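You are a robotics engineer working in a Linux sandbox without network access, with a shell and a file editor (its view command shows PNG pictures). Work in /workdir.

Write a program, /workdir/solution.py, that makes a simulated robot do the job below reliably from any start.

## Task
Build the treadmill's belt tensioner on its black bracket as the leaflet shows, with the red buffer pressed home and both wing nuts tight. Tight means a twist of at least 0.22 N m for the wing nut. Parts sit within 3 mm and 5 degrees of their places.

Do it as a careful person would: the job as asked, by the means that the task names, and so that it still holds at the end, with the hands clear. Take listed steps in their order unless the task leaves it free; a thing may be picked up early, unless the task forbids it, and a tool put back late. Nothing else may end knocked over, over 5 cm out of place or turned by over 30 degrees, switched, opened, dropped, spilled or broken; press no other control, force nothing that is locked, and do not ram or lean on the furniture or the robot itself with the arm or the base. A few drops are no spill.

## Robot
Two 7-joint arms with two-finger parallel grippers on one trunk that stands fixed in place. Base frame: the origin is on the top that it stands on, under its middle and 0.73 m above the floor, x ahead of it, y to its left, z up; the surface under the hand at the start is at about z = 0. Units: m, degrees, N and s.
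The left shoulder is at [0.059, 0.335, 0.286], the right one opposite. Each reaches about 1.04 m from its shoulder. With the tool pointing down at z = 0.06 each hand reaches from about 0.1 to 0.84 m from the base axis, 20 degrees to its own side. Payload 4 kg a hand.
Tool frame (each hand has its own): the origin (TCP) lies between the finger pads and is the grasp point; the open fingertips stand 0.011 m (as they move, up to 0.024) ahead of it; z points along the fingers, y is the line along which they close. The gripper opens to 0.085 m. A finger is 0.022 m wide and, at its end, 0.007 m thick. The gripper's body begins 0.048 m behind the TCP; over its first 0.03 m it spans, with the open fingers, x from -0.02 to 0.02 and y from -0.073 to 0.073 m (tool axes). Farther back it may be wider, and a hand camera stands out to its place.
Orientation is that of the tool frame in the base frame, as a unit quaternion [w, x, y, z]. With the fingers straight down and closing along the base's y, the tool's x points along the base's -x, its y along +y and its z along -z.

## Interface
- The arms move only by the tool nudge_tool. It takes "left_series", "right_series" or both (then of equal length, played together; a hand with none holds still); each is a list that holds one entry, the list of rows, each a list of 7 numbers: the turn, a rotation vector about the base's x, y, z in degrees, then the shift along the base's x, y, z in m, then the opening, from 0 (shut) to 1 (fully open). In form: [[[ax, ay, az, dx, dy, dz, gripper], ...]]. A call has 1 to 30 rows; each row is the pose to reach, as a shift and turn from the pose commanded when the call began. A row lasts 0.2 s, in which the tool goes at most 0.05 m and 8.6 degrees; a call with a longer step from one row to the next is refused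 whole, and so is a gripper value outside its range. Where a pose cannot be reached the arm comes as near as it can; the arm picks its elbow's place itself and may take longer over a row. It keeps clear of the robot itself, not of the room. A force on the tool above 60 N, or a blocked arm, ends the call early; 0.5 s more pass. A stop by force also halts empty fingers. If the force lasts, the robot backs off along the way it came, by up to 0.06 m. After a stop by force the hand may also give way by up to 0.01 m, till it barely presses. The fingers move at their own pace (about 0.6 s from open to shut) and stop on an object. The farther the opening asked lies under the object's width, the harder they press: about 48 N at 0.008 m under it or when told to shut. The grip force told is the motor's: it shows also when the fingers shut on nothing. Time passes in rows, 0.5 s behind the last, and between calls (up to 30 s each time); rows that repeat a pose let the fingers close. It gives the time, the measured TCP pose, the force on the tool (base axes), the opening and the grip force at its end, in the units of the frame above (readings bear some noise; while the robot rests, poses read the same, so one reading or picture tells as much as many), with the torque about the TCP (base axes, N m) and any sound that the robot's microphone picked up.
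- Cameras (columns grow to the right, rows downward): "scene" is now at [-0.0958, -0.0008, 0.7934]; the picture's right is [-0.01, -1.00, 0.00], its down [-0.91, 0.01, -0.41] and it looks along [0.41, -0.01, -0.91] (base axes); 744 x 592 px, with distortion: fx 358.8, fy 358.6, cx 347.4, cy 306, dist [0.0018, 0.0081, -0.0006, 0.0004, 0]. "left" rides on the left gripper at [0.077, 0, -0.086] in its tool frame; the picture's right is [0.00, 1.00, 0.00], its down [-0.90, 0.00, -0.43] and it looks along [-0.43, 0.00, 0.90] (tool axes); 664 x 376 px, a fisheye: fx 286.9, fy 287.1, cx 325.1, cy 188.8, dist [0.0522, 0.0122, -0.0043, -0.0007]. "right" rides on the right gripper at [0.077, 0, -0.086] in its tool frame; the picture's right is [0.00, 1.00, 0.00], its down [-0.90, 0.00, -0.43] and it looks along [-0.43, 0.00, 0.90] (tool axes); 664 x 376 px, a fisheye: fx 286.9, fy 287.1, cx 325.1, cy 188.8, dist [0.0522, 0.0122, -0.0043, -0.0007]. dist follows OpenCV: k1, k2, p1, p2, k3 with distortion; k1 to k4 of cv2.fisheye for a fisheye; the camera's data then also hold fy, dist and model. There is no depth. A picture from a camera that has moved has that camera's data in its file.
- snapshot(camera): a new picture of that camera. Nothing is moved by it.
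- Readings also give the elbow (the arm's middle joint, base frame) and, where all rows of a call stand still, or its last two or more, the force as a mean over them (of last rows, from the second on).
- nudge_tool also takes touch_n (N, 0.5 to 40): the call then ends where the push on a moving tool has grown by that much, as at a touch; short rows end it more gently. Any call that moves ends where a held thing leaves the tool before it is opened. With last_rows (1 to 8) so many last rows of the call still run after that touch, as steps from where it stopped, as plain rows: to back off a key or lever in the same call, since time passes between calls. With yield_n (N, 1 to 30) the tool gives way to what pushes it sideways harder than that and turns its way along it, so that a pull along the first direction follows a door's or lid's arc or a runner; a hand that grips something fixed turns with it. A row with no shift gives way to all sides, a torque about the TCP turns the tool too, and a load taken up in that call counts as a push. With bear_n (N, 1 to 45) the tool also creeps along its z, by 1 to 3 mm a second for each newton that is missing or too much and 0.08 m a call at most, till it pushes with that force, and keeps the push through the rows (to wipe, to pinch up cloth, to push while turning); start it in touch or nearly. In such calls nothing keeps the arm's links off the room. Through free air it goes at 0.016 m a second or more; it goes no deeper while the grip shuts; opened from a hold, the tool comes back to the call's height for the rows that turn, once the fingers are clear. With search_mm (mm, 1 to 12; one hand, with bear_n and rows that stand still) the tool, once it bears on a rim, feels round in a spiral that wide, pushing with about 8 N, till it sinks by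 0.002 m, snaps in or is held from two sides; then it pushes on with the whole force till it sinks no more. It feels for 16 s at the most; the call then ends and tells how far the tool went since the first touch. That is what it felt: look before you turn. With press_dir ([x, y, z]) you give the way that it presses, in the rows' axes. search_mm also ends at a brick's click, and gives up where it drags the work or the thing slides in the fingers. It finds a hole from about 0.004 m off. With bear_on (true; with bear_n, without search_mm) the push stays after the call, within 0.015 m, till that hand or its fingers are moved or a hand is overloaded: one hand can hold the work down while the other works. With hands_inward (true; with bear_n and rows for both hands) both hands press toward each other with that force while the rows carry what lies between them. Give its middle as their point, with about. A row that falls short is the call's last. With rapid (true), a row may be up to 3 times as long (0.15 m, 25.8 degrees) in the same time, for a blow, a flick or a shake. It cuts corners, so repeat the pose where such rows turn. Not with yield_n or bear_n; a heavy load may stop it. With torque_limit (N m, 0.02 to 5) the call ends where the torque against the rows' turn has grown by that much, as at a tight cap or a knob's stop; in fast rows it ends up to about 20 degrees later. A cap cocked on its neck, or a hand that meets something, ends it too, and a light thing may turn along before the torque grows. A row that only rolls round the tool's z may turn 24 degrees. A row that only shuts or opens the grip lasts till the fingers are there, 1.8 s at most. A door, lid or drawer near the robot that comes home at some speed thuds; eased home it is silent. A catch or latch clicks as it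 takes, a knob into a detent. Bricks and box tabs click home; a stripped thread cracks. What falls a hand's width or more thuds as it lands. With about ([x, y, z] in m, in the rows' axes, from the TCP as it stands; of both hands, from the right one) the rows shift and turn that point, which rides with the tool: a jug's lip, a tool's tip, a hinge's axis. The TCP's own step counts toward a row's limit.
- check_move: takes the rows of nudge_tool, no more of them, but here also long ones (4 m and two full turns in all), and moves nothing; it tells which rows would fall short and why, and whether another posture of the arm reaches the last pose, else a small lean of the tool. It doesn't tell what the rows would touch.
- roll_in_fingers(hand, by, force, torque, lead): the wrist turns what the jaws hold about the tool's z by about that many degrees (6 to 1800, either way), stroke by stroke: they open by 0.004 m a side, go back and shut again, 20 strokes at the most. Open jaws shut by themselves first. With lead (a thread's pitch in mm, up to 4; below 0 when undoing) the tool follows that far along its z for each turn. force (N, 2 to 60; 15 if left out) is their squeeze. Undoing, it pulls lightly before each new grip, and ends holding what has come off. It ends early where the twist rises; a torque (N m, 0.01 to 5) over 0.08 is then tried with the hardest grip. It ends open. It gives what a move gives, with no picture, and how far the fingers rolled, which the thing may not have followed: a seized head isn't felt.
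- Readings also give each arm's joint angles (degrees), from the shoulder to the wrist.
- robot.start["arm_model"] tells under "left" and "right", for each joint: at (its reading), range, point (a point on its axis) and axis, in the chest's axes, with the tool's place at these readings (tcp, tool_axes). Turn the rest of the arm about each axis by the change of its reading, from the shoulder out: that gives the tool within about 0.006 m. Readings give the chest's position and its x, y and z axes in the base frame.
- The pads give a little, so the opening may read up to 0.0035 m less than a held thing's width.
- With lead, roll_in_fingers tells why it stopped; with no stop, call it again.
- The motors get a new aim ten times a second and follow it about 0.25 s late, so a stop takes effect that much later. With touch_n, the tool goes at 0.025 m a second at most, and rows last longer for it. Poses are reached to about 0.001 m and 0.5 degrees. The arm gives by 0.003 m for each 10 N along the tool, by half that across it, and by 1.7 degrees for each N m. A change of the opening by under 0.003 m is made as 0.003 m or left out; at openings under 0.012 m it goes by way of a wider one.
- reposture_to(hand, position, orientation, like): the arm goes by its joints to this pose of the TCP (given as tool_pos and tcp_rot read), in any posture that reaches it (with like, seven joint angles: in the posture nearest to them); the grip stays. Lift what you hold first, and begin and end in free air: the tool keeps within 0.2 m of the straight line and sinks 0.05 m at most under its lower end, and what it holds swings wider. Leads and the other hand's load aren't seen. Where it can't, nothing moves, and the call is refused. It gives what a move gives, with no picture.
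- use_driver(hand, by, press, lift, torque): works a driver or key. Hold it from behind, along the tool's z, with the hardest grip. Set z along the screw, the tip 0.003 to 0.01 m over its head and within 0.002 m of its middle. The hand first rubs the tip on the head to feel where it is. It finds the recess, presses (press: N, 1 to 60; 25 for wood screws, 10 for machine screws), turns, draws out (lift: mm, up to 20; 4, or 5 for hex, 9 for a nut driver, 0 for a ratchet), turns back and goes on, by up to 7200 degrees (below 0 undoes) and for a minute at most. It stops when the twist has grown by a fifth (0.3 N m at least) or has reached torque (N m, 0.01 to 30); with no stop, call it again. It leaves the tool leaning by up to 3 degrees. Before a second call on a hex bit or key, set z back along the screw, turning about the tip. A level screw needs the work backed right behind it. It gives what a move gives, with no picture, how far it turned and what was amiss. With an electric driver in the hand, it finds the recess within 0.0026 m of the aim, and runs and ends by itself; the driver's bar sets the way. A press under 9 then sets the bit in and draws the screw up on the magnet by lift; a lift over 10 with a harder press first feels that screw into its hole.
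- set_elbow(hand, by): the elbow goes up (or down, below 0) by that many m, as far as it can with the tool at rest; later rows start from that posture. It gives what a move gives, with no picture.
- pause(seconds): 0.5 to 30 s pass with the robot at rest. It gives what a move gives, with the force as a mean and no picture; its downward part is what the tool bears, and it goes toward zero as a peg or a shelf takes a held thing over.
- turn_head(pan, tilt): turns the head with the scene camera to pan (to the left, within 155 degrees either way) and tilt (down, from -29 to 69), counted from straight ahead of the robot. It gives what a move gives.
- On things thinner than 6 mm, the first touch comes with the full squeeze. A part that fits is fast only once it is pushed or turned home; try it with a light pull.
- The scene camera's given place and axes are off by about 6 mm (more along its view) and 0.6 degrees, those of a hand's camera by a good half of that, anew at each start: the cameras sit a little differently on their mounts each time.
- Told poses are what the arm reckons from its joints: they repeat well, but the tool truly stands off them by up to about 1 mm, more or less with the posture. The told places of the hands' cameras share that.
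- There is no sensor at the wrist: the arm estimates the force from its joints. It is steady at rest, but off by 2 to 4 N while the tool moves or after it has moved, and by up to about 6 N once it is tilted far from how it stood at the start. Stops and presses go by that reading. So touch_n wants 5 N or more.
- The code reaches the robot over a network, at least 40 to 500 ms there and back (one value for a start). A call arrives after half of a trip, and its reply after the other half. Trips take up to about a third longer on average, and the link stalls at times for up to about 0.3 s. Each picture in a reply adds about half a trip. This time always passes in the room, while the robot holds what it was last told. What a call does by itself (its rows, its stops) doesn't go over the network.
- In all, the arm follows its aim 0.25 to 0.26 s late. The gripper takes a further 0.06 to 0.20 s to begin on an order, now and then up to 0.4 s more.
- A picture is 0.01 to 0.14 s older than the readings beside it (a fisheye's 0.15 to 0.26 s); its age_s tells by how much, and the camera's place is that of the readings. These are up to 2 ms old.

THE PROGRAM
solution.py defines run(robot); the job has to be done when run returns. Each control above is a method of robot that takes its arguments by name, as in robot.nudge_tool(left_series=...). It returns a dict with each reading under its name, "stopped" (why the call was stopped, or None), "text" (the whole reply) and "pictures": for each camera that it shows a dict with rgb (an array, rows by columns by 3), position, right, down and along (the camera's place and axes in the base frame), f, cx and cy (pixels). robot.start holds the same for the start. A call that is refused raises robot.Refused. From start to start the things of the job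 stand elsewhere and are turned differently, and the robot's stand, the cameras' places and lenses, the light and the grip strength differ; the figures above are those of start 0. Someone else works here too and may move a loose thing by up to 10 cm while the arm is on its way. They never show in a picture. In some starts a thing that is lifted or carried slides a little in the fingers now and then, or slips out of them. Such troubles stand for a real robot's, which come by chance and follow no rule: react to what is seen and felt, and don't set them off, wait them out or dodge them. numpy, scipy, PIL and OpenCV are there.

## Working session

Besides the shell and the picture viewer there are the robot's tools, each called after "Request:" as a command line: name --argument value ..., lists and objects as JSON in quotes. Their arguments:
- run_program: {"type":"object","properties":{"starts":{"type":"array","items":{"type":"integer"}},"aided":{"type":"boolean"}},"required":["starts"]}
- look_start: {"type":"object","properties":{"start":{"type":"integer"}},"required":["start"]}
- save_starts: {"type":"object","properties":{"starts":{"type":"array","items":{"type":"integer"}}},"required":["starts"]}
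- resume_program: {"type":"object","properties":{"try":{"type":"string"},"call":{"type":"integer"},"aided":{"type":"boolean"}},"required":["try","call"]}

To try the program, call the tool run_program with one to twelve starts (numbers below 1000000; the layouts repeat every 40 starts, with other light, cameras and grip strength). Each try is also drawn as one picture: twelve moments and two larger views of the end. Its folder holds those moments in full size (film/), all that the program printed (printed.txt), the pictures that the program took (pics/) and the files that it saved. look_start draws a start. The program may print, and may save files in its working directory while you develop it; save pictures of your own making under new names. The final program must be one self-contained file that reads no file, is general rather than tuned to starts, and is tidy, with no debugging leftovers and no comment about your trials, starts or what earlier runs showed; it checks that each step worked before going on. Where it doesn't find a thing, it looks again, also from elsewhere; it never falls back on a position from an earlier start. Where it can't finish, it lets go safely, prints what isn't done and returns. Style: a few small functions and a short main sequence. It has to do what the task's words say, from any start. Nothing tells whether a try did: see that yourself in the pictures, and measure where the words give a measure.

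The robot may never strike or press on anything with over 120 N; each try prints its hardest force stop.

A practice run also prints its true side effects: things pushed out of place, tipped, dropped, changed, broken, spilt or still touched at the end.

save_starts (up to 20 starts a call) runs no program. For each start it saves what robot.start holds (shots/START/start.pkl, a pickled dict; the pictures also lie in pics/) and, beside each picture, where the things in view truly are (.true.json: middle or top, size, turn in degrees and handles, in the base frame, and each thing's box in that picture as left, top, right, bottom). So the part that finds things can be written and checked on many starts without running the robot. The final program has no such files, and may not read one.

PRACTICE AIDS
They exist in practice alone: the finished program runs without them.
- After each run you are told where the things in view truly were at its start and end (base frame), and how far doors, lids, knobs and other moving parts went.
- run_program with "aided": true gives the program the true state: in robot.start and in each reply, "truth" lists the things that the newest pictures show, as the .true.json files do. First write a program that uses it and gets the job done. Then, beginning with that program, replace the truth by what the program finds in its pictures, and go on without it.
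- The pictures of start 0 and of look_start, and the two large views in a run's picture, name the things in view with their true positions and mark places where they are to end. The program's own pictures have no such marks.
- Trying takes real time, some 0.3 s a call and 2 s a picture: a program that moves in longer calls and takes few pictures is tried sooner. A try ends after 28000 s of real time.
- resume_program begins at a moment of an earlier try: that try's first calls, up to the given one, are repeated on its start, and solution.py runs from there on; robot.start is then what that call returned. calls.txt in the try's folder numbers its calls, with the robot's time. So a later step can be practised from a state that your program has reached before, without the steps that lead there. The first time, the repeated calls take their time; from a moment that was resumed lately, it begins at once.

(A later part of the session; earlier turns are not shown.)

View /tmp/s.png

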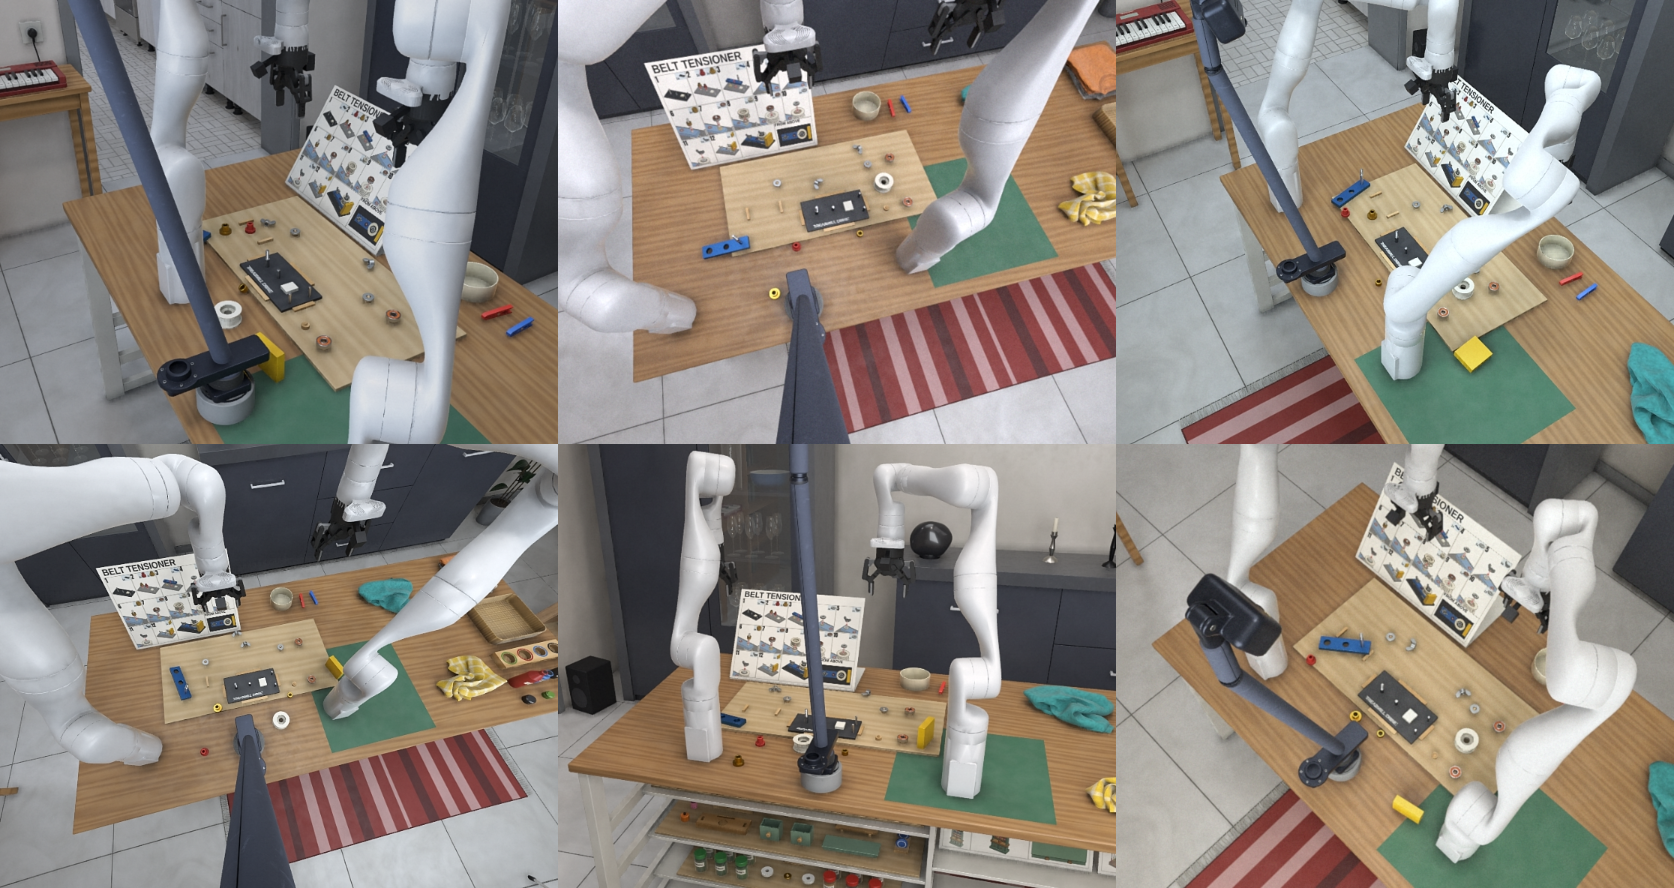

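```bash
cd /workdir; ls -la . src dev runs; cat src/a_geom.py src/b_shapes.py
```

```text
.:
total 72
drwxr-xr-x  9 agent agent  4096 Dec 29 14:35 .
drwxr-xr-x 22 root  root   4096 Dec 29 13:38 ..
drwxr-xr-x  2 agent agent  4096 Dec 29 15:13 __pycache__
drwxr-xr-x  2 agent agent  4096 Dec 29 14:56 dev
drwxr-xr-x  2 agent agent  4096 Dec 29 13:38 pics
drwxr-xr-x 16 agent agent  4096 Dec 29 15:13 runs
drwxr-xr-x 42 agent agent  4096 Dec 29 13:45 shots
-rw-r--r--  1 agent agent 26343 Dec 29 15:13 solution.py
drwxr-xr-x  2 agent agent  4096 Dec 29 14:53 src
drwxr-xr-x  3 agent agent  4096 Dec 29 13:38 start0

dev:
total 140
drwxr-xr-x 2 agent agent  4096 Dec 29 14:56 .
drwxr-xr-x 9 agent agent  4096 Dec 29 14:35 ..
-rw-r--r-- 1 agent agent   264 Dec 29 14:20 004_start0.npy
-rw-r--r-- 1 agent agent   264 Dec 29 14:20 005_start2.npy
-rw-r--r-- 1 agent agent  3968 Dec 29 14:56 E80.npy
-rw-r--r-- 1 agent agent  1711 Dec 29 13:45 base.py
-rwxr-xr-x 1 agent agent   375 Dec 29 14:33 build.sh
-rw-r--r-- 1 agent agent  1581 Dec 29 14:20 cal1.py
-rw-r--r-- 1 agent agent  2130 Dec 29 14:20 cal2.py
-rw-r--r-- 1 agent agent  1094 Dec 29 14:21 cal3.py
-rw-r--r-- 1 agent agent  1878 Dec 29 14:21 cal4.py
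-rw-r--r-- 1 agent agent  3537 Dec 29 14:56 cal5.py
-rw-r--r-- 1 agent agent 23739 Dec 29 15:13 core.py
-rw-r--r-- 1 agent agent  1451 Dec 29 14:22 dims.py
-rw-r--r-- 1 agent agent  3741 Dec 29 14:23 dims2.py
-rw-r--r-- 1 agent agent  2288 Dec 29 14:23 dims3.py
-rw-r--r-- 1 agent agent   608 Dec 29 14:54 lines.npy
-rw-r--r-- 1 agent agent   608 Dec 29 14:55 lines2.npy
-rw-r--r-- 1 agent agent   608 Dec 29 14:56 lines3.npy
-rwxr-xr-x 1 agent agent    83 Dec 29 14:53 py
-rw-r--r-- 1 agent agent   820 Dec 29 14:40 sheet.py
-rw-r--r-- 1 agent agent  1783 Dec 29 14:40 t_head.py
-rw-r--r-- 1 agent agent  2667 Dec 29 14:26 t_motion.py
-rw-r--r-- 1 agent agent   817 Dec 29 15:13 t_p.py
-rw-r--r-- 1 agent agent  2476 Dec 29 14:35 t_probe1.py
-rw-r--r-- 1 agent agent   748 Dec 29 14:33 t_survey.py
-rw-r--r-- 1 agent agent  1390 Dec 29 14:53 tools.py
-rw-r--r-- 1 agent agent   324 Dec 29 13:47 truth.py
-rw-r--r-- 1 agent agent  4663 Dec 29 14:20 vis.py

runs:
total 64
drwxr-xr-x 16 agent agent 4096 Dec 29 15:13 .
drwxr-xr-x  9 agent agent 4096 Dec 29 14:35 ..
drwxr-xr-x  4 agent agent 4096 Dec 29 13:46 003_start0
drwxr-xr-x  4 agent agent 4096 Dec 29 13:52 004_start0
drwxr-xr-x  4 agent agent 4096 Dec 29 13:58 005_start2
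drwxr-xr-x  4 agent agent 4096 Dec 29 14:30 006_start0
drwxr-xr-x  4 agent agent 4096 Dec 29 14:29 006_start40
drwxr-xr-x  4 agent agent 4096 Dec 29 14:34 007_start14
drwxr-xr-x  4 agent agent 4096 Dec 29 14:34 007_start23
drwxr-xr-x  4 agent agent 4096 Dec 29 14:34 007_start39
drwxr-xr-x  4 agent agent 4096 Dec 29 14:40 008_start2
drwxr-xr-x  4 agent agent 4096 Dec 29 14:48 009_start2
drwxr-xr-x  4 agent agent 4096 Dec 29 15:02 010_start2
drwxr-xr-x  4 agent agent 4096 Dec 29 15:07 011_start2
drwxr-xr-x  4 agent agent 4096 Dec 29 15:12 012_start2
drwxr-xr-x  4 agent agent 4096 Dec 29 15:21 013_start2

src:
total 48
drwxr-xr-x 2 agent agent 4096 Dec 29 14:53 .
drwxr-xr-x 9 agent agent 4096 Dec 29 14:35 ..
-rw-r--r-- 1 agent agent 1931 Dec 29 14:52 a_geom.py
-rw-r--r-- 1 agent agent 5445 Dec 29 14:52 b_shapes.py
-rw-r--r-- 1 agent agent 1554 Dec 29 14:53 c_parts.py
-rw-r--r-- 1 agent agent 4756 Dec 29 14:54 d_view.py
-rw-r--r-- 1 agent agent 4771 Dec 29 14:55 e_fit.py
-rw-r--r-- 1 agent agent 5274 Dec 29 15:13 f_hand.py
"""Builds the treadmill's belt tensioner on its bracket, in the order of the leaflet.

Lengths are in mm and angles in degrees; a pose is a 4 x 4 matrix in the base frame. Parts are found by
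fitting their shapes to the pictures of the hand cameras.
"""
import copy
from functools import cached_property
from itertools import product

import cv2
import numpy as np
from scipy import ndimage
from scipy.spatial.transform import Rotation


class Trouble(Exception):
    """A step did not work out."""


# ------------------------------------------------------------------------------------------------ poses

def pose(shift=(0, 0, 0), turn=(0, 0, 0)):
    """The pose made of a shift and a rotation vector."""
    T = np.eye(4)
    T[:3, :3], T[:3, 3] = cv2.Rodrigues(np.radians(np.array(turn, float)))[0], shift
    return T


def rot_x(angle):
    return pose(turn=(angle, 0, 0))


def rot_y(angle):
    return pose(turn=(0, angle, 0))


def rot_z(angle):
    return pose(turn=(0, 0, angle))


def lifted(T, height):
    return pose((0, 0, height)) @ T


def placed(T, position):
    """The pose turned like T that stands at the given position."""
    T = T.copy()
    T[:3, 3] = position
    return T


def apply(T, points):
    return np.asarray(points, float) @ T[:3, :3].T + T[:3, 3]


def norm(v):
    return np.linalg.norm(v, axis=-1)


def unit(v):
    return v / (norm(v)[..., None] + 1e-9)


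def angle_between(a, b):
    return np.degrees(np.arccos(np.clip((unit(a) * unit(b)).sum(-1), -1, 1)))


def turn_of(R):
    return Rotation.from_matrix(R[:3, :3]).as_rotvec(degrees=True)


def heading(v):
    return np.degrees(np.arctan2(v[1], v[0]))


def wrap(angle):
    return (angle + 180) % 360 - 180


def swing(a, b):
    """The shortest rotation vector that takes direction a to direction b."""
    return unit(np.cross(a, b)) * angle_between(a, b)


inv = np.linalg.inv
UP = np.array([0.0, 0.0, 1.0])
DOWN = rot_y(180)

# ----------------------------------------------------------------------------------------------- shapes

def line(a, b, spacing):
    """Points along a straight edge, and their tangents."""
    along = np.subtract(b, a, dtype=float)
    count = max(2, int(norm(along) / spacing))
    return a + (np.arange(count)[:, None] + 0.5) / count * along, np.tile(unit(along), (count, 1))


def circle(radius, z, spacing):
    angles = np.linspace(0, 2 * np.pi, max(12, int(2 * np.pi * radius / spacing)), endpoint=False)
    c, s = np.cos(angles), np.sin(angles)
    return np.c_[radius * c, radius * s, z + 0 * c], np.c_[-s, c, 0 * c]


def joined(edges, frame=np.eye(4)):
    points, tangents = (np.vstack(part) for part in zip(*edges))
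    return apply(frame, points), tangents @ frame[:3, :3].T


class Cylinder:
    def __init__(self, radius, z0, z1, x=0, y=0):
        self.radius, self.z0, self.z1, self.frame = radius, z0, z1, pose((x, y, 0))
        self.corners = joined([circle(radius, z, radius / 4) for z in (z0, z1)], self.frame)[0]

    def distance(self, points):
        p = points - self.frame[:3, 3]
        return np.maximum(norm(p[..., :2]) - self.radius, np.maximum(self.z0 - p[..., 2], p[..., 2] - self.z1))

    def span(self, points, rays):
        """How far along the rays from the points the solid begins and ends."""
        p, square = points - self.frame[:3, 3], (rays[:, :2] ** 2).sum(1) + 1e-9
        nearest = -(p[:, :2] * rays[:, :2]).sum(1) / square
        half = np.sqrt(np.maximum(nearest ** 2 - ((p[:, :2] ** 2).sum(1) - self.radius ** 2) / square, 0))
        ends = np.sort([(z - p[:, 2]) / (rays[:, 2] + 1e-9) for z in (self.z0, self.z1)], 0)
        return np.maximum(nearest - half, ends[0]), np.minimum(nearest + half, ends[1])

    def edges(self, eye, spacing):
        """Both rims, and the two lines that bound the mantle as seen from the eye."""
        edges = [circle(self.radius, z, spacing) for z in (self.z0, self.z1)]
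        x, y, _ = eye - self.frame[:3, 3]
        if np.hypot(x, y) > self.radius:
            for side in (-1, 1):
                angle = np.arctan2(y, x) + side * np.arccos(self.radius / np.hypot(x, y))
                foot = self.radius * np.array([np.cos(angle), np.sin(angle), 0])
                edges.append(line(foot + self.z0 * UP, foot + self.z1 * UP, spacing))
        return joined(edges, self.frame)


class Prism:
    """A convex outline, given counterclockwise, drawn out from z0 to z1 of a frame."""

    def __init__(self, outline, z0, z1, frame=np.eye(4)):
        self.low, self.high = (apply(frame, [(x, y, z) for x, y in outline]) for z in (z0, z1))
        self.corners = np.vstack([self.low, self.high])
        up = frame[:3, 2]
        self.normals = np.vstack([unit(np.cross(np.roll(self.low, -1, 0) - self.low, up)), -up, up])
        self.offsets = (self.normals * np.vstack([self.low, self.low[0], self.high[0]])).sum(1)
        self.lines = {}

    def distance(self, points):
        return (points @ self.normals.T - self.offsets).max(-1)

    def span(self, points, rays):
        slopes = rays @ self.normals.T + 1e-9
        crossings = (self.offsets - points @ self.normals.T) / slopes
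        return np.where(slopes < 0, crossings, -1e9).max(1), np.where(slopes > 0, crossings, 1e9).min(1)

    def edges(self, eye, spacing):
        if spacing not in self.lines:
            ends = [*zip(self.low, np.roll(self.low, -1, 0)), *zip(self.high, np.roll(self.high, -1, 0))]
            ends += zip(self.low, self.high) if len(self.low) == 4 else []
            self.lines[spacing] = joined([line(a, b, spacing) for a, b in ends])
        return self.lines[spacing]


def box(x0, x1, y0, y1, z0, z1, frame=np.eye(4)):
    return Prism([(x0, y0), (x1, y0), (x1, y1), (x0, y1)], z0, z1, frame)


class Shape:
    """Solids less their bores; marks are circles (radius, z) that show on the surface."""

    def __init__(self, solids, bores=(), marks=(), spacing=1.5):
        self.solids, self.bores, self.marks, self.spacing = solids, bores, marks, spacing
        self.corners = np.vstack([solid.corners for solid in solids])
        self.middle = (self.corners.min(0) + self.corners.max(0)) / 2
        self.radius = norm(self.corners - self.middle).max()

    def distance(self, points):
        return np.min([solid.distance(points) for solid in self.solids], 0)

    def hides(self, points, eye):
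        """Which of the points cannot be seen from the eye."""
        rays = unit(eye - points)
        hollows, through = [bore.span(points, rays) for bore in self.bores], 0
        for solid in self.solids:
            begin, end = solid.span(points, rays)
            begin, end = np.maximum(begin, 0), np.minimum(end, norm(eye - points))
            through = through + np.maximum(end - begin, 0)
            for a, b in hollows:
                through = through - np.maximum(np.minimum(end, b) - np.maximum(begin, a), 0)
        return through > 0.3

    def edges(self, eye):
        """The points of the edges that can be seen from the eye, and their tangents."""
        points, tangents = joined([solid.edges(eye, self.spacing) for solid in (*self.solids, *self.bores)]
                                  + [circle(radius, z, self.spacing) for radius, z in self.marks])
        keep = ~self.hides(points, eye)
        for bore in self.bores:
            keep &= bore.distance(points) > -0.1
        return points[keep], tangents[keep]
```

```bash
cd /workdir; cat src/c_parts.py src/d_view.py
```

```text
# ------------------------------------------------------------------------------------------------ parts

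WING = [(7.3, 1.7), (12, 3.4), (19.6, 11.2), (19.1, 17.6), (17.2, 20), (11.6, 19.3), (7.3, 11.3)]
SHAPES = {
    "bush": Shape([Cylinder(15, 0, 8), Cylinder(9, 8, 22)], [Cylinder(5.5, 0, 22)]),
    "buffer": Shape([Cylinder(13, 0, 8), Cylinder(8, 8, 23)], [Cylinder(4.2, 0, 23)]),
    "arm": Shape([box(-20, 115, -18, 18, 0, 12), Cylinder(5, 12, 52, x=95), Cylinder(4, 52, 74, x=95)],
                 [Cylinder(9.6, 0, 12), Cylinder(8.65, 0, 12, x=50)], spacing=2.5),
    "washer": Shape([Cylinder(12.5, 0, 4)], [Cylinder(4.7, 0, 4)]),
    "nut": Shape([Cylinder(8, 0, 10)] + [Prism(WING, -1.75, 1.75, rot_z(a) @ rot_x(90)) for a in (0, 180)],
                 [Cylinder(4.5, 0, 10)], spacing=1.2),
    "spacer": Shape([Cylinder(9, 0, 12)], [Cylinder(5.7, 0, 12)], spacing=1.2),
    "bearing": Shape([Cylinder(15, 0, 9)], [Cylinder(5.6, 0, 9)], list(product((7.55, 12.9), (0, 9)))),
    "pulley": Shape([Cylinder(27.5, 0, 4), Cylinder(25, 4, 24), Cylinder(27.5, 24, 28)],
                    [Cylinder(15.5, 0, 9), Cylinder(8, 9, 19), Cylinder(15.5, 19, 28)], spacing=2.5),
    "guide": Shape([box(-9, 9, -36, 36, 0, 62)], [Cylinder(3.4, 0, 26, y=y) for y in (-24, 24)], spacing=2.5),
}
BRACKET = Shape([Cylinder(5, 0, 20), Cylinder(4, 20, 43), Cylinder(4, 0, 21, x=50), box(85.5, 110.5, -15, 15, 0, 8),
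                 Cylinder(3, 0, 25, x=138, y=24), Cylinder(3, 0, 25, x=138, y=-24)])
PLATE = Shape([box(-40, 150, -50, 50, -8, 0)], spacing=5)
# --------------------------------------------------------------------------------------------- pictures

MOUNT = pose((76.8, 0, -85.6), (0, -25.48, 0)) @ rot_z(90)
OPEN = 85.3


def fingertip(gap):
    """How far the fingertips stand ahead of the TCP."""
    return np.sqrt(57.1 ** 2 - (gap / 2 - 4.9) ** 2) - 32.7


def fingers(gap):
    """The shape of the fingers, as far as they are in their camera's way."""
    y, z = gap / 2, fingertip(gap)
    outlines = [(12, [(y - 0.5, z + 1), (y - 0.5, z - 38), (y + 9.5, z - 38), (y + 9.5, z + 1)]),
                (15, [(y + 4, z - 8), (y + 4, z - 58), (y + 34, z - 58), (y + 30, z - 44), (y + 14, z - 8)]),
                (21, [(y + 10, z - 37), (y + 1, z - 40), (5, -76), (60, -90), (y + 32, z - 50)])]
    sideways = pose(turn=120 * unit(np.ones(3)))
    return Shape([Prism(outline, -half, half, rot_z(a) @ sideways) for half, outline in outlines for a in (0, 180)])


class View:
    """A picture of a hand's fisheye camera, with that hand's pose and the things that may block its sight."""

    def __init__(self, picture, gap, mount=MOUNT):
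        told = pose(np.multiply(picture["position"], 1000))
        told[:3, :3] = Rotation.from_matrix(np.c_[picture["right"], picture["down"], picture["along"]]).as_matrix()
        self.tool, self.mount = told @ inv(MOUNT), mount
        self.blockers = [(fingers(gap), self.tool)]
        self.rgb = picture["rgb"].astype(np.float32) / 255
        self.focal = np.array([picture["f"], picture["fy"]])
        self.centre = np.array([picture["cx"], picture["cy"]]) - 0.5
        self.bend = np.r_[picture["dist"][::-1], 1]

    def from_hand(self):
        """The same picture, placed in the tool frame."""
        view = copy.copy(self)
        view.tool, view.blockers = np.eye(4), [(shape, inv(self.tool) @ T) for shape, T in self.blockers]
        return view

    @property
    def eye(self):
        return apply(self.tool, self.mount[:3, 3])

    def project(self, points):
        p = (points - self.eye) @ (self.tool @ self.mount)[:3, :3]
        off = norm(p[..., :2]) + 1e-9
        angle = np.minimum(np.arctan2(off, p[..., 2]), 1.5)
        return p[..., :2] * (angle * np.polyval(self.bend, angle ** 2) / off)[..., None] * self.focal + self.centre

    def slopes(self, points):
        """By how many pixels each point moves for a mm along x, y and z."""
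        return self.project(points[..., None, :] + np.eye(3)) - self.project(points)[..., None, :]

    def shows(self, points):
        pixels = self.project(points)
        seen = (pixels > 3).all(1) & (pixels < np.subtract(self.rgb.shape[1::-1], 4)).all(1)
        seen &= norm(pixels - self.centre) < 1.1 * self.focal[0]
        for shape, T in self.blockers:
            seen &= ~shape.hides(apply(inv(T), points), apply(inv(T), self.eye))
        return seen

    def outline(self, shape, T):
        """The edge points of a shape that should show, their pixels, and the normals to the edges there."""
        points, tangents = joined([shape.edges(apply(inv(T), self.eye))], T)
        seen = self.shows(points)
        pixels = self.project(points[seen])
        along = unit(self.project(points[seen] + 0.1 * tangents[seen]) - pixels)
        return points[seen], pixels, np.c_[-along[:, 1], along[:, 0]]

    def nearest_edges(self, pixels, normals, width):
        """How far along each normal the picture's best edge lies, and how clear it is (0 to 1)."""
        steps = np.arange(-int(2 * width) - 3, int(2 * width) + 4) / 2
        across, aside = pixels[:, None] + normals[:, None] * steps[:, None], normals[:, None, ::-1] * (-1, 1)
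        profile = sum(cv2.remap(self.rgb, np.float32(across + k * aside), None, cv2.INTER_CUBIC) for k in (-1, 0, 1))
        slope, steps = norm(profile[:, 4:] + profile[:, 3:-1] - profile[:, 1:-3] - profile[:, :-4]) / 6, steps[3:-3]
        before, here, after = slope[:, :-2], slope[:, 1:-1], slope[:, 2:]
        merit = np.sqrt(here) * (here >= np.maximum(before, after)) * np.exp(-(steps / width) ** 2)
        best = np.arange(len(pixels)), merit.argmax(1)
        fine = 0.25 * (before - after)[best] / np.minimum((before - 2 * here + after)[best], -1e-6)
        return steps[best[1]] + fine.clip(-0.5, 0.5), np.clip(here[best] / 0.1 - 0.2, 0, 1) * (merit[best] > 0)

    @cached_property
    def edge_maps(self):
        """For eight directions, how clear an edge across that direction each pixel is."""
        dx, dy = (cv2.Sobel(cv2.GaussianBlur(self.rgb, (0, 0), 0.7), -1, *order) / 4 for order in ((1, 0), (0, 1)))
        slopes = np.array([norm(dx * np.cos(a) + dy * np.sin(a)) for a in np.pi / 8 * np.arange(8)], np.float32)
        return np.maximum(slopes - 1.3 * np.roll(slopes, 4, 0) - 0.008, 0) / (slopes + 0.04)
```

```bash
cd /workdir; cat src/e_fit.py src/f_hand.py; cat dev/build.sh dev/py dev/tools.py dev/truth.py dev/t_head.py dev/t_survey.py
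```

```text
# ---------------------------------------------------------------------------------------------- fitting

FREE, LEVEL = (20, 20, 20, 20, 20, 20), (20, 20, 20, 0.02, 0.02, 20)


def refine(shape, start, views, spread=FREE, widths=(4, 3, 2, 2, 1.5, 1.5)):
    """Moves a shape till its edges lie on those of the pictures; the spread says how far it may shift and turn."""
    T, moved, stiffness = start, np.zeros(6), np.diag(1 / np.square(spread))
    for width in widths:
        middle, rows = apply(T, shape.middle), []
        for view in views:
            points, pixels, normals = view.outline(shape, T)
            if len(points):
                pull = (view.slopes(points) * normals[:, None]).sum(2)
                rows.append(np.c_[pull, np.radians(np.cross(points - middle, pull)),
                                  np.transpose(view.nearest_edges(pixels, normals, width))])
        if not rows:
            break
        slopes, offsets, clarity = (np.squeeze(part) for part in np.hsplit(np.vstack(rows), [6, 7]))
        step = np.zeros(6)
        for _ in range(4):
            weighted = slopes.T * clarity / (1 + (3 * (offsets - slopes @ step) / width) ** 2) / 2
            step = np.linalg.solve(weighted @ slopes + stiffness, weighted @ offsets - stiffness @ moved)
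        T, moved = pose(middle + step[:3], step[3:]) @ pose(-middle) @ T, moved + step
    return T


def agreement(shape, T, views):
    """The share of a shape's edges that the pictures show where they should be."""
    hits = [np.zeros(5)]
    for view in views:
        _, pixels, normals = view.outline(shape, T)
        if len(pixels):
            offsets, clarity = view.nearest_edges(pixels, normals, 2)
            hits.append(np.minimum(2 * clarity, 1) * np.exp(-(offsets / 1.2) ** 2))
    return np.concatenate(hits).mean()


class OpenFingers:
    """Edges of the open gripper that its camera sees, in the tool frame."""

    middle = MOUNT[:3, 3]
    lines = [(10.8, 50.2, 8.7, 10.1, 43.75, 9.7), (7.8, 42.65, 11.45, -4.9, 42.65, 11.45),
             (-10.6, 42.65, 6, -10.65, 42.65, -24.5), (7.5, 55.8, -10.1, 7.55, 55.8, -21.4),
             (7.9, 66.3, -33.2, 7.9, 61.1, -31.3), (17.3, 29.15, -48.95, 17.5, 23.75, -55.3),
             (10.75, 13.3, -48.15, 11.35, 7.75, -48.45), (11.35, 49.2, 1, 11.5, 49.05, -22.8),
             (11.5, 43.9, 9.5, 11.6, 43.9, -22.6), (11.9, 49.8, -26.65, 11.45, 46.1, -26.1)]

    def edges(self, eye):
        return joined([line(*np.reshape(ends, (2, 3)) * (1, side, 1), 1) for ends in self.lines for side in (-1, 1)])


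def shift_scores(view, shape, T, shifts, maps):
    """How well the edges of a shape meet those of a picture, for each of many small shifts of its pose."""
    points, pixels, normals = view.outline(shape, T)
    if len(points) < 10:
        return np.zeros(len(shifts))
    some = np.linspace(0, len(points) - 1, min(len(points), 120)).astype(int)
    ways = np.round(np.arctan2(normals[some, 1], normals[some, 0]) * 8 / np.pi).astype(int) % 8
    moves = np.round(shifts @ view.slopes(points.mean(0))).astype(int)
    low, high = moves.min(0), moves.max(0) + 1
    width, height = high - low
    corners = np.clip(np.round(pixels[some]).astype(int) + low + 64, 0, np.subtract(maps.shape[:0:-1], high - low))
    scores = sum(maps[way, y:y + height, x:x + width] for way, (x, y) in zip(ways, corners))
    return scores[moves[:, 1] - low[1], moves[:, 0] - low[0]] / len(some)


def scan(shape, guesses, views, reach, blur, spread=FREE, keep=5):
    """Shifts each guessed pose about within reach, refines the best ones and gives the one that agrees most."""
    step = max(0.5, max(reach) / 14)
    shifts = np.array(list(product(*(step * np.arange(-int(r / step), int(r / step) + 1) for r in reach))))
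    maps = [np.pad(ndimage.gaussian_filter(view.edge_maps, (0, blur, blur)), ((0, 0), (64, 64), (64, 64)))
            for view in views]
    ranked = []
    for T in guesses:
        scores = sum(shift_scores(view, shape, T, shifts, m) for view, m in zip(views, maps))
        ranked.append((scores.max(), pose(shifts[scores.argmax()]) @ T))
    ranked.sort(key=lambda entry: -entry[0])
    fits = [refine(shape, T, views, spread, (3 * blur, 2 * blur, 3, 2, 2, 1.5, 1.5)) for _, T in ranked[:keep]]
    return max(((T, agreement(shape, T, views)) for T in fits), key=lambda entry: entry[1])


def find_mount(views):
    """How a camera truly sits on its hand, from where it sees the open finger pads."""
    views = [view.from_hand() for view in views]
    for view in views:
        view.blockers = []
    guesses = [pose((x, 0, z)) for x in range(-9, 10, 3) for z in range(-14, 15)]
    seen, _ = scan(OpenFingers(), guesses, views, (2, 8, 0), 1, (4, 3, 4, 0.25, 0.25, 0.25))
    return inv(seen) @ MOUNT
# ------------------------------------------------------------------------------------------------ hands

UPPER_ARM, FOREARM, WRIST = 421.0, 314.0, 309.5


def between(a, b, share):
    return placed(pose(turn=share * turn_of(b @ inv(a))) @ a, a[:3, 3] + share * (b[:3, 3] - a[:3, 3]))


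def lean_and_yaw(tool):
    lean = swing(-UP, tool[:3, 2])
    return lean, heading(-(pose(turn=-lean) @ tool)[:2, 0])


class Hand:
    """One arm with its gripper and camera. It keeps track of the pose that was commanded last."""

    def __init__(self, robot, name):
        self.robot, self.name = robot, name
        self.side = 1 if name == "left" else -1
        self.shoulder = 1000 * np.add(robot.start["chest position"], robot.start["arm_model"][name]["point"][1])
        self.mount, self.opening = MOUNT, OPEN
        self.read(robot.start)
        self.aim, self.readings = self.pose, 1

    def read(self, reply):
        w, x, y, z = reply[self.name + "_tcp_rot"]
        self.pose = pose(np.multiply(reply[self.name + "_tool_pos"], 1000),
                         Rotation.from_quat([x, y, z, w]).as_rotvec(degrees=True))
        self.force = np.array(reply[self.name + "_contact_force"])
        self.torque = np.array(reply[self.name + "_wrist_torque"])
        self.gap = 1000 * reply[self.name + "_finger_gap"]
        self.joints = np.array(reply[self.name + "_joint angles"])
        self.reply = reply

    def series(self, poses):
        """The rows for a run of poses, counted from the aim."""
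        rows, last = [], np.zeros(3)
        for T in poses:
            turn = turn_of(T @ inv(self.aim))
            last = turn - 360 * unit(turn) if np.linalg.norm(turn - last) > 180 else turn
            rows.append(np.r_[last, (T - self.aim)[:3, 3] / 1000, self.opening / OPEN].tolist())
        return {self.name + "_series": [rows]}

    def play(self, poses, **options):
        """Goes through the poses, a row each. Tells why it stopped short, if it did."""
        for first in range(0, len(poses), 30):
            part = poses[first:first + 30]
            self.read(self.robot.nudge_tool(**self.series(part), **options))
            stopped = self.reply["stopped"]
            if stopped and "line" in stopped:
                way = unit((part[-1] - self.aim)[:3, 3])
                self.aim = pose(way * (way @ (self.pose - self.aim)[:3, 3])) @ self.aim
            else:
                self.aim = self.pose if stopped else part[-1]
            if stopped:
                return stopped
        return None

    def move(self, *goals, step=48, rest=0, opening=None, **options):
        """Goes straight from goal to goal, by at most a step in each row, and rests there for some rows."""
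        self.opening = self.opening if opening is None else float(np.clip(opening, 0, OPEN))
        poses = []
        for a, b in zip((self.aim, *goals), goals):
            count = 1 + int(max(np.linalg.norm((b - a)[:3, 3]) / step, np.linalg.norm(turn_of(b @ inv(a))) / 8.4))
            poses += [between(a, b, (k + 1) / count) for k in range(count)]
        return self.play(poses + poses[-1:] * rest, **options)

    def look(self):
        return View(self.robot.snapshot(camera=self.name)["pictures"][self.name], self.gap, self.mount)

    def posture(self, tools):
        """With the elbow up: the wrist's distance from the shoulder, its bend and its roll."""
        ahead, outward = tools[..., :3, 2], tools[..., :3, 0]
        span = tools[..., :3, 3] - WRIST * ahead - self.shoulder
        length = np.linalg.norm(span, axis=-1, keepdims=True)
        along = unit(span)
        to_elbow = (UPPER_ARM ** 2 - FOREARM ** 2 + length ** 2) / (2 * length)
        rise = np.sqrt(np.maximum(UPPER_ARM ** 2 - to_elbow ** 2, 0))
        forearm = unit(span - to_elbow * along - rise * unit(UP - along * along[..., 2:]))
        roll = np.arctan2((np.cross(forearm, outward) * ahead).sum(-1), (forearm * outward).sum(-1))
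        return length[..., 0], angle_between(forearm, ahead), np.degrees(roll)

    def route(self, start, goal, height, spin=0):
        """Poses that lead up to a height, round the arm's own foot and down to the goal."""
        ends = [lifted(T, max(0, height - T[2, 3])) for T in (start, goal)]
        (lean0, yaw0), (lean1, yaw1) = (lean_and_yaw(T) for T in ends)
        wrists = [apply(T, (0, 0, -WRIST)) - self.shoulder for T in ends]
        roll0, roll1 = self.posture(np.array(ends))[2]
        expected = wrap(heading(wrists[1]) - heading(wrists[0])) - (roll1 - roll0)
        yaw = expected + wrap(yaw1 - yaw0 - expected) + spin
        nearest = min(280, *(np.hypot(*wrist[:2]) for wrist in wrists))
        poses = [ends[0]]
        for share in np.linspace(0, 1, 7)[1:-1]:
            T = pose(turn=lean0 + share * (lean1 - lean0)) @ rot_z(yaw0 + share * yaw) @ DOWN
            wrist = wrists[0] + share * (wrists[1] - wrists[0])
            wrist[:2] *= max(1, nearest / np.hypot(*wrist[:2]))
            x, y, _ = self.shoulder + wrist + WRIST * T[:3, 2]
            poses.append(placed(T, (x, y, ends[0][2, 3] + share * (ends[1][2, 3] - ends[0][2, 3]))))
        return poses + [ends[1], goal]

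    def can_follow(self, poses):
        return "short" not in self.robot.check_move(**self.series(poses))["text"]

#!/bin/bash
cd /workdir
python3 - "$@" <<'PY'
import sys, glob
parts = [open(f).read().strip('\n') for f in sorted(glob.glob('src/*.py'))]
core = '\n\n\n'.join(parts) + '\n'
open('dev/core.py', 'w').write(core)
open('solution.py', 'w').write(core + ''.join('\n\n' + open(f'dev/{t}.py').read() for t in sys.argv[1:]))
PY
python3 -m py_compile solution.py && wc -l solution.py
#!/bin/bash
cd /workdir/dev; PYTHONPATH=$PYTHONPATH:/workdir/dev exec python3 "$@"
import sys, pickle, time
sys.path.insert(0, '/workdir/dev')
from core import *
np.set_printoptions(suppress=True, precision=2, linewidth=170)
def load(run, name='log.pkl'):
    return pickle.load(open(f'/workdir/runs/{run}/{name}', 'rb'))
def err(mount):
    E = inv(MOUNT) @ mount
    return np.r_[E[:3, 3], turn_of(E)]
def show(T):
    return f'{T[:3, 3]} tilt {angle_between(T[:3, 2], UP):.1f} az {heading(T[:3, 2]):.0f} yaw {heading(T[:3, 0]):.1f}'
def overlay(v, items, centre, half=45, s=4, text=''):
    c = np.round(v.project(np.array(centre, float))).astype(int)
    im = cv2.getRectSubPix((v.rgb[:, :, ::-1] * 255).astype(np.uint8), (2 * half + 1, 2 * half + 1), (float(c[0]), float(c[1])))
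    im = cv2.resize(im, None, fx=s, fy=s, interpolation=cv2.INTER_CUBIC)
    for shape, T in items:
        for u in (v.outline(shape, T)[1] - c + half + .5) * s - .5:
            cv2.circle(im, tuple(int(k) for k in np.round(u)), 1 if s > 2.5 else 0, (255, 0, 255), -1)
    cv2.putText(im, text, (3, 13), 0, 0.45, (0, 255, 255), 1)
    return im
def grid(ims, cols, out='/tmp/s.png'):
    h, w = max(i.shape[0] for i in ims), max(i.shape[1] for i in ims)
    ims = [np.pad(i, ((0, h - i.shape[0]), (0, w - i.shape[1]), (0, 0))) for i in ims]
    while len(ims) % cols: ims.append(0 * ims[0])
    cv2.imwrite(out, np.vstack([np.hstack(ims[i:i + cols]) for i in range(0, len(ims), cols)]))
import json, numpy as np
def things(i):
    out=[]
    for c in ('scene','left','right'):
        for th in json.load(open(f'/workdir/shots/{i}/pics/000_{c}.true.json'))['things']:
            if not any(o['name']==th['name'] and np.allclose(o['centre'],th['centre'],atol=0.002) for o in out): out.append(th)
    return out
import pickle, re
np.set_printoptions(suppress=True, precision=2, linewidth=170)
LOG = []
def say(tag, h):
    r = h.reply
    print(tag, 't', round(r['clock'], 1), h.pose[:3, 3], 'yaw', round(lean_and_yaw(h.pose)[1], 1), 'F', h.force, 'T', h.torque, 'gap', round(h.gap, 1), r[h.name + '_finger_force'], 'stop', (r['stopped'] or '')[:90], [l for l in r['text'].split('\n') if re.search('sound|heard|click|crack|thud', l)])
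def at(x, y, z, yaw=180): return pose((x, y, z)) @ rot_z(yaw) @ DOWN
def snap(h, tag):
    h.move(h.aim, rest=1)
    p = h.robot.snapshot(camera=h.name)['pictures'][h.name]; LOG.append((tag, h.name, p, h.gap)); pickle.dump(LOG, open('log.pkl', 'wb'))
def pick(h, x, y, ztip, width, yaw, op=None):
    op = op or width + 20
    T = at(x, y, ztip + fingertip(width), yaw)
    h.opening = op
    h.move(*h.route(h.aim, lifted(T, 60), 160), rest=1); snap(h, 'hover')
    h.move(T, step=15, rest=1); say('down', h)
    h.move(T, opening=0, rest=3); say('grip', h)
    h.move(lifted(T, 100), step=25); snap(h, 'held'); say('lift', h)
    return T
def put(h, x, y, ztop, zseat, yaw, ring=0.9):
    h.move(*h.route(h.aim, at(x, y, ztop + 25, yaw), 160), rest=1); snap(h, 'over')
    h.move(at(x, y, ztop + 4, yaw), step=10, rest=1); say('above', h)
    for dx, dy in [(0, 0)] + [(r * np.cos(a), r * np.sin(a)) for r in (ring, 2 * ring) for a in np.arange(0, 6.28, 1.05 * ring / r)]:
        h.move(at(x + dx, y + dy, h.aim[2, 3] + (2 if dx or dy else 0), yaw), rest=1)
        h.move(at(x + dx, y + dy, zseat - 3, yaw), step=2, touch_n=6); say(f'touch {dx:.1f} {dy:.1f}', h)
        if h.pose[2, 3] < zseat + 2: break
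    snap(h, 'seated')
def leave(h, op):
    h.move(h.aim, opening=op, rest=2); say('open', h)
    h.move(lifted(h.aim, 70), step=25); snap(h, 'left')
import pickle
def run(robot):
    log = []
    for name in ('left', 'right'):
        h = Hand(robot, name)
        for x, y in ((350, 110), (190, 110), (200, 430), (350, 400)):
            T = pose((x, h.side * y, 290)) @ rot_z(180) @ DOWN
            r = h.route(h.aim, T, 200)
            if not h.can_follow(r): print(name, x, y, robot.check_move(**h.series(r))['text'][:200])
            h.move(*r, rest=2)
            p = robot.snapshot(camera=name)['pictures'][name]; log.append((name, p, h.gap))
            if np.linalg.norm((h.pose - T)[:3, 3]) > 2: print('off', name, x, y)
        T = pose((80, h.side * 640, 350)) @ rot_z(180 + 60 * h.side) @ DOWN
        h.move(*h.route(h.aim, T, 200))
    pickle.dump(log, open('survey.pkl', 'wb'))
```

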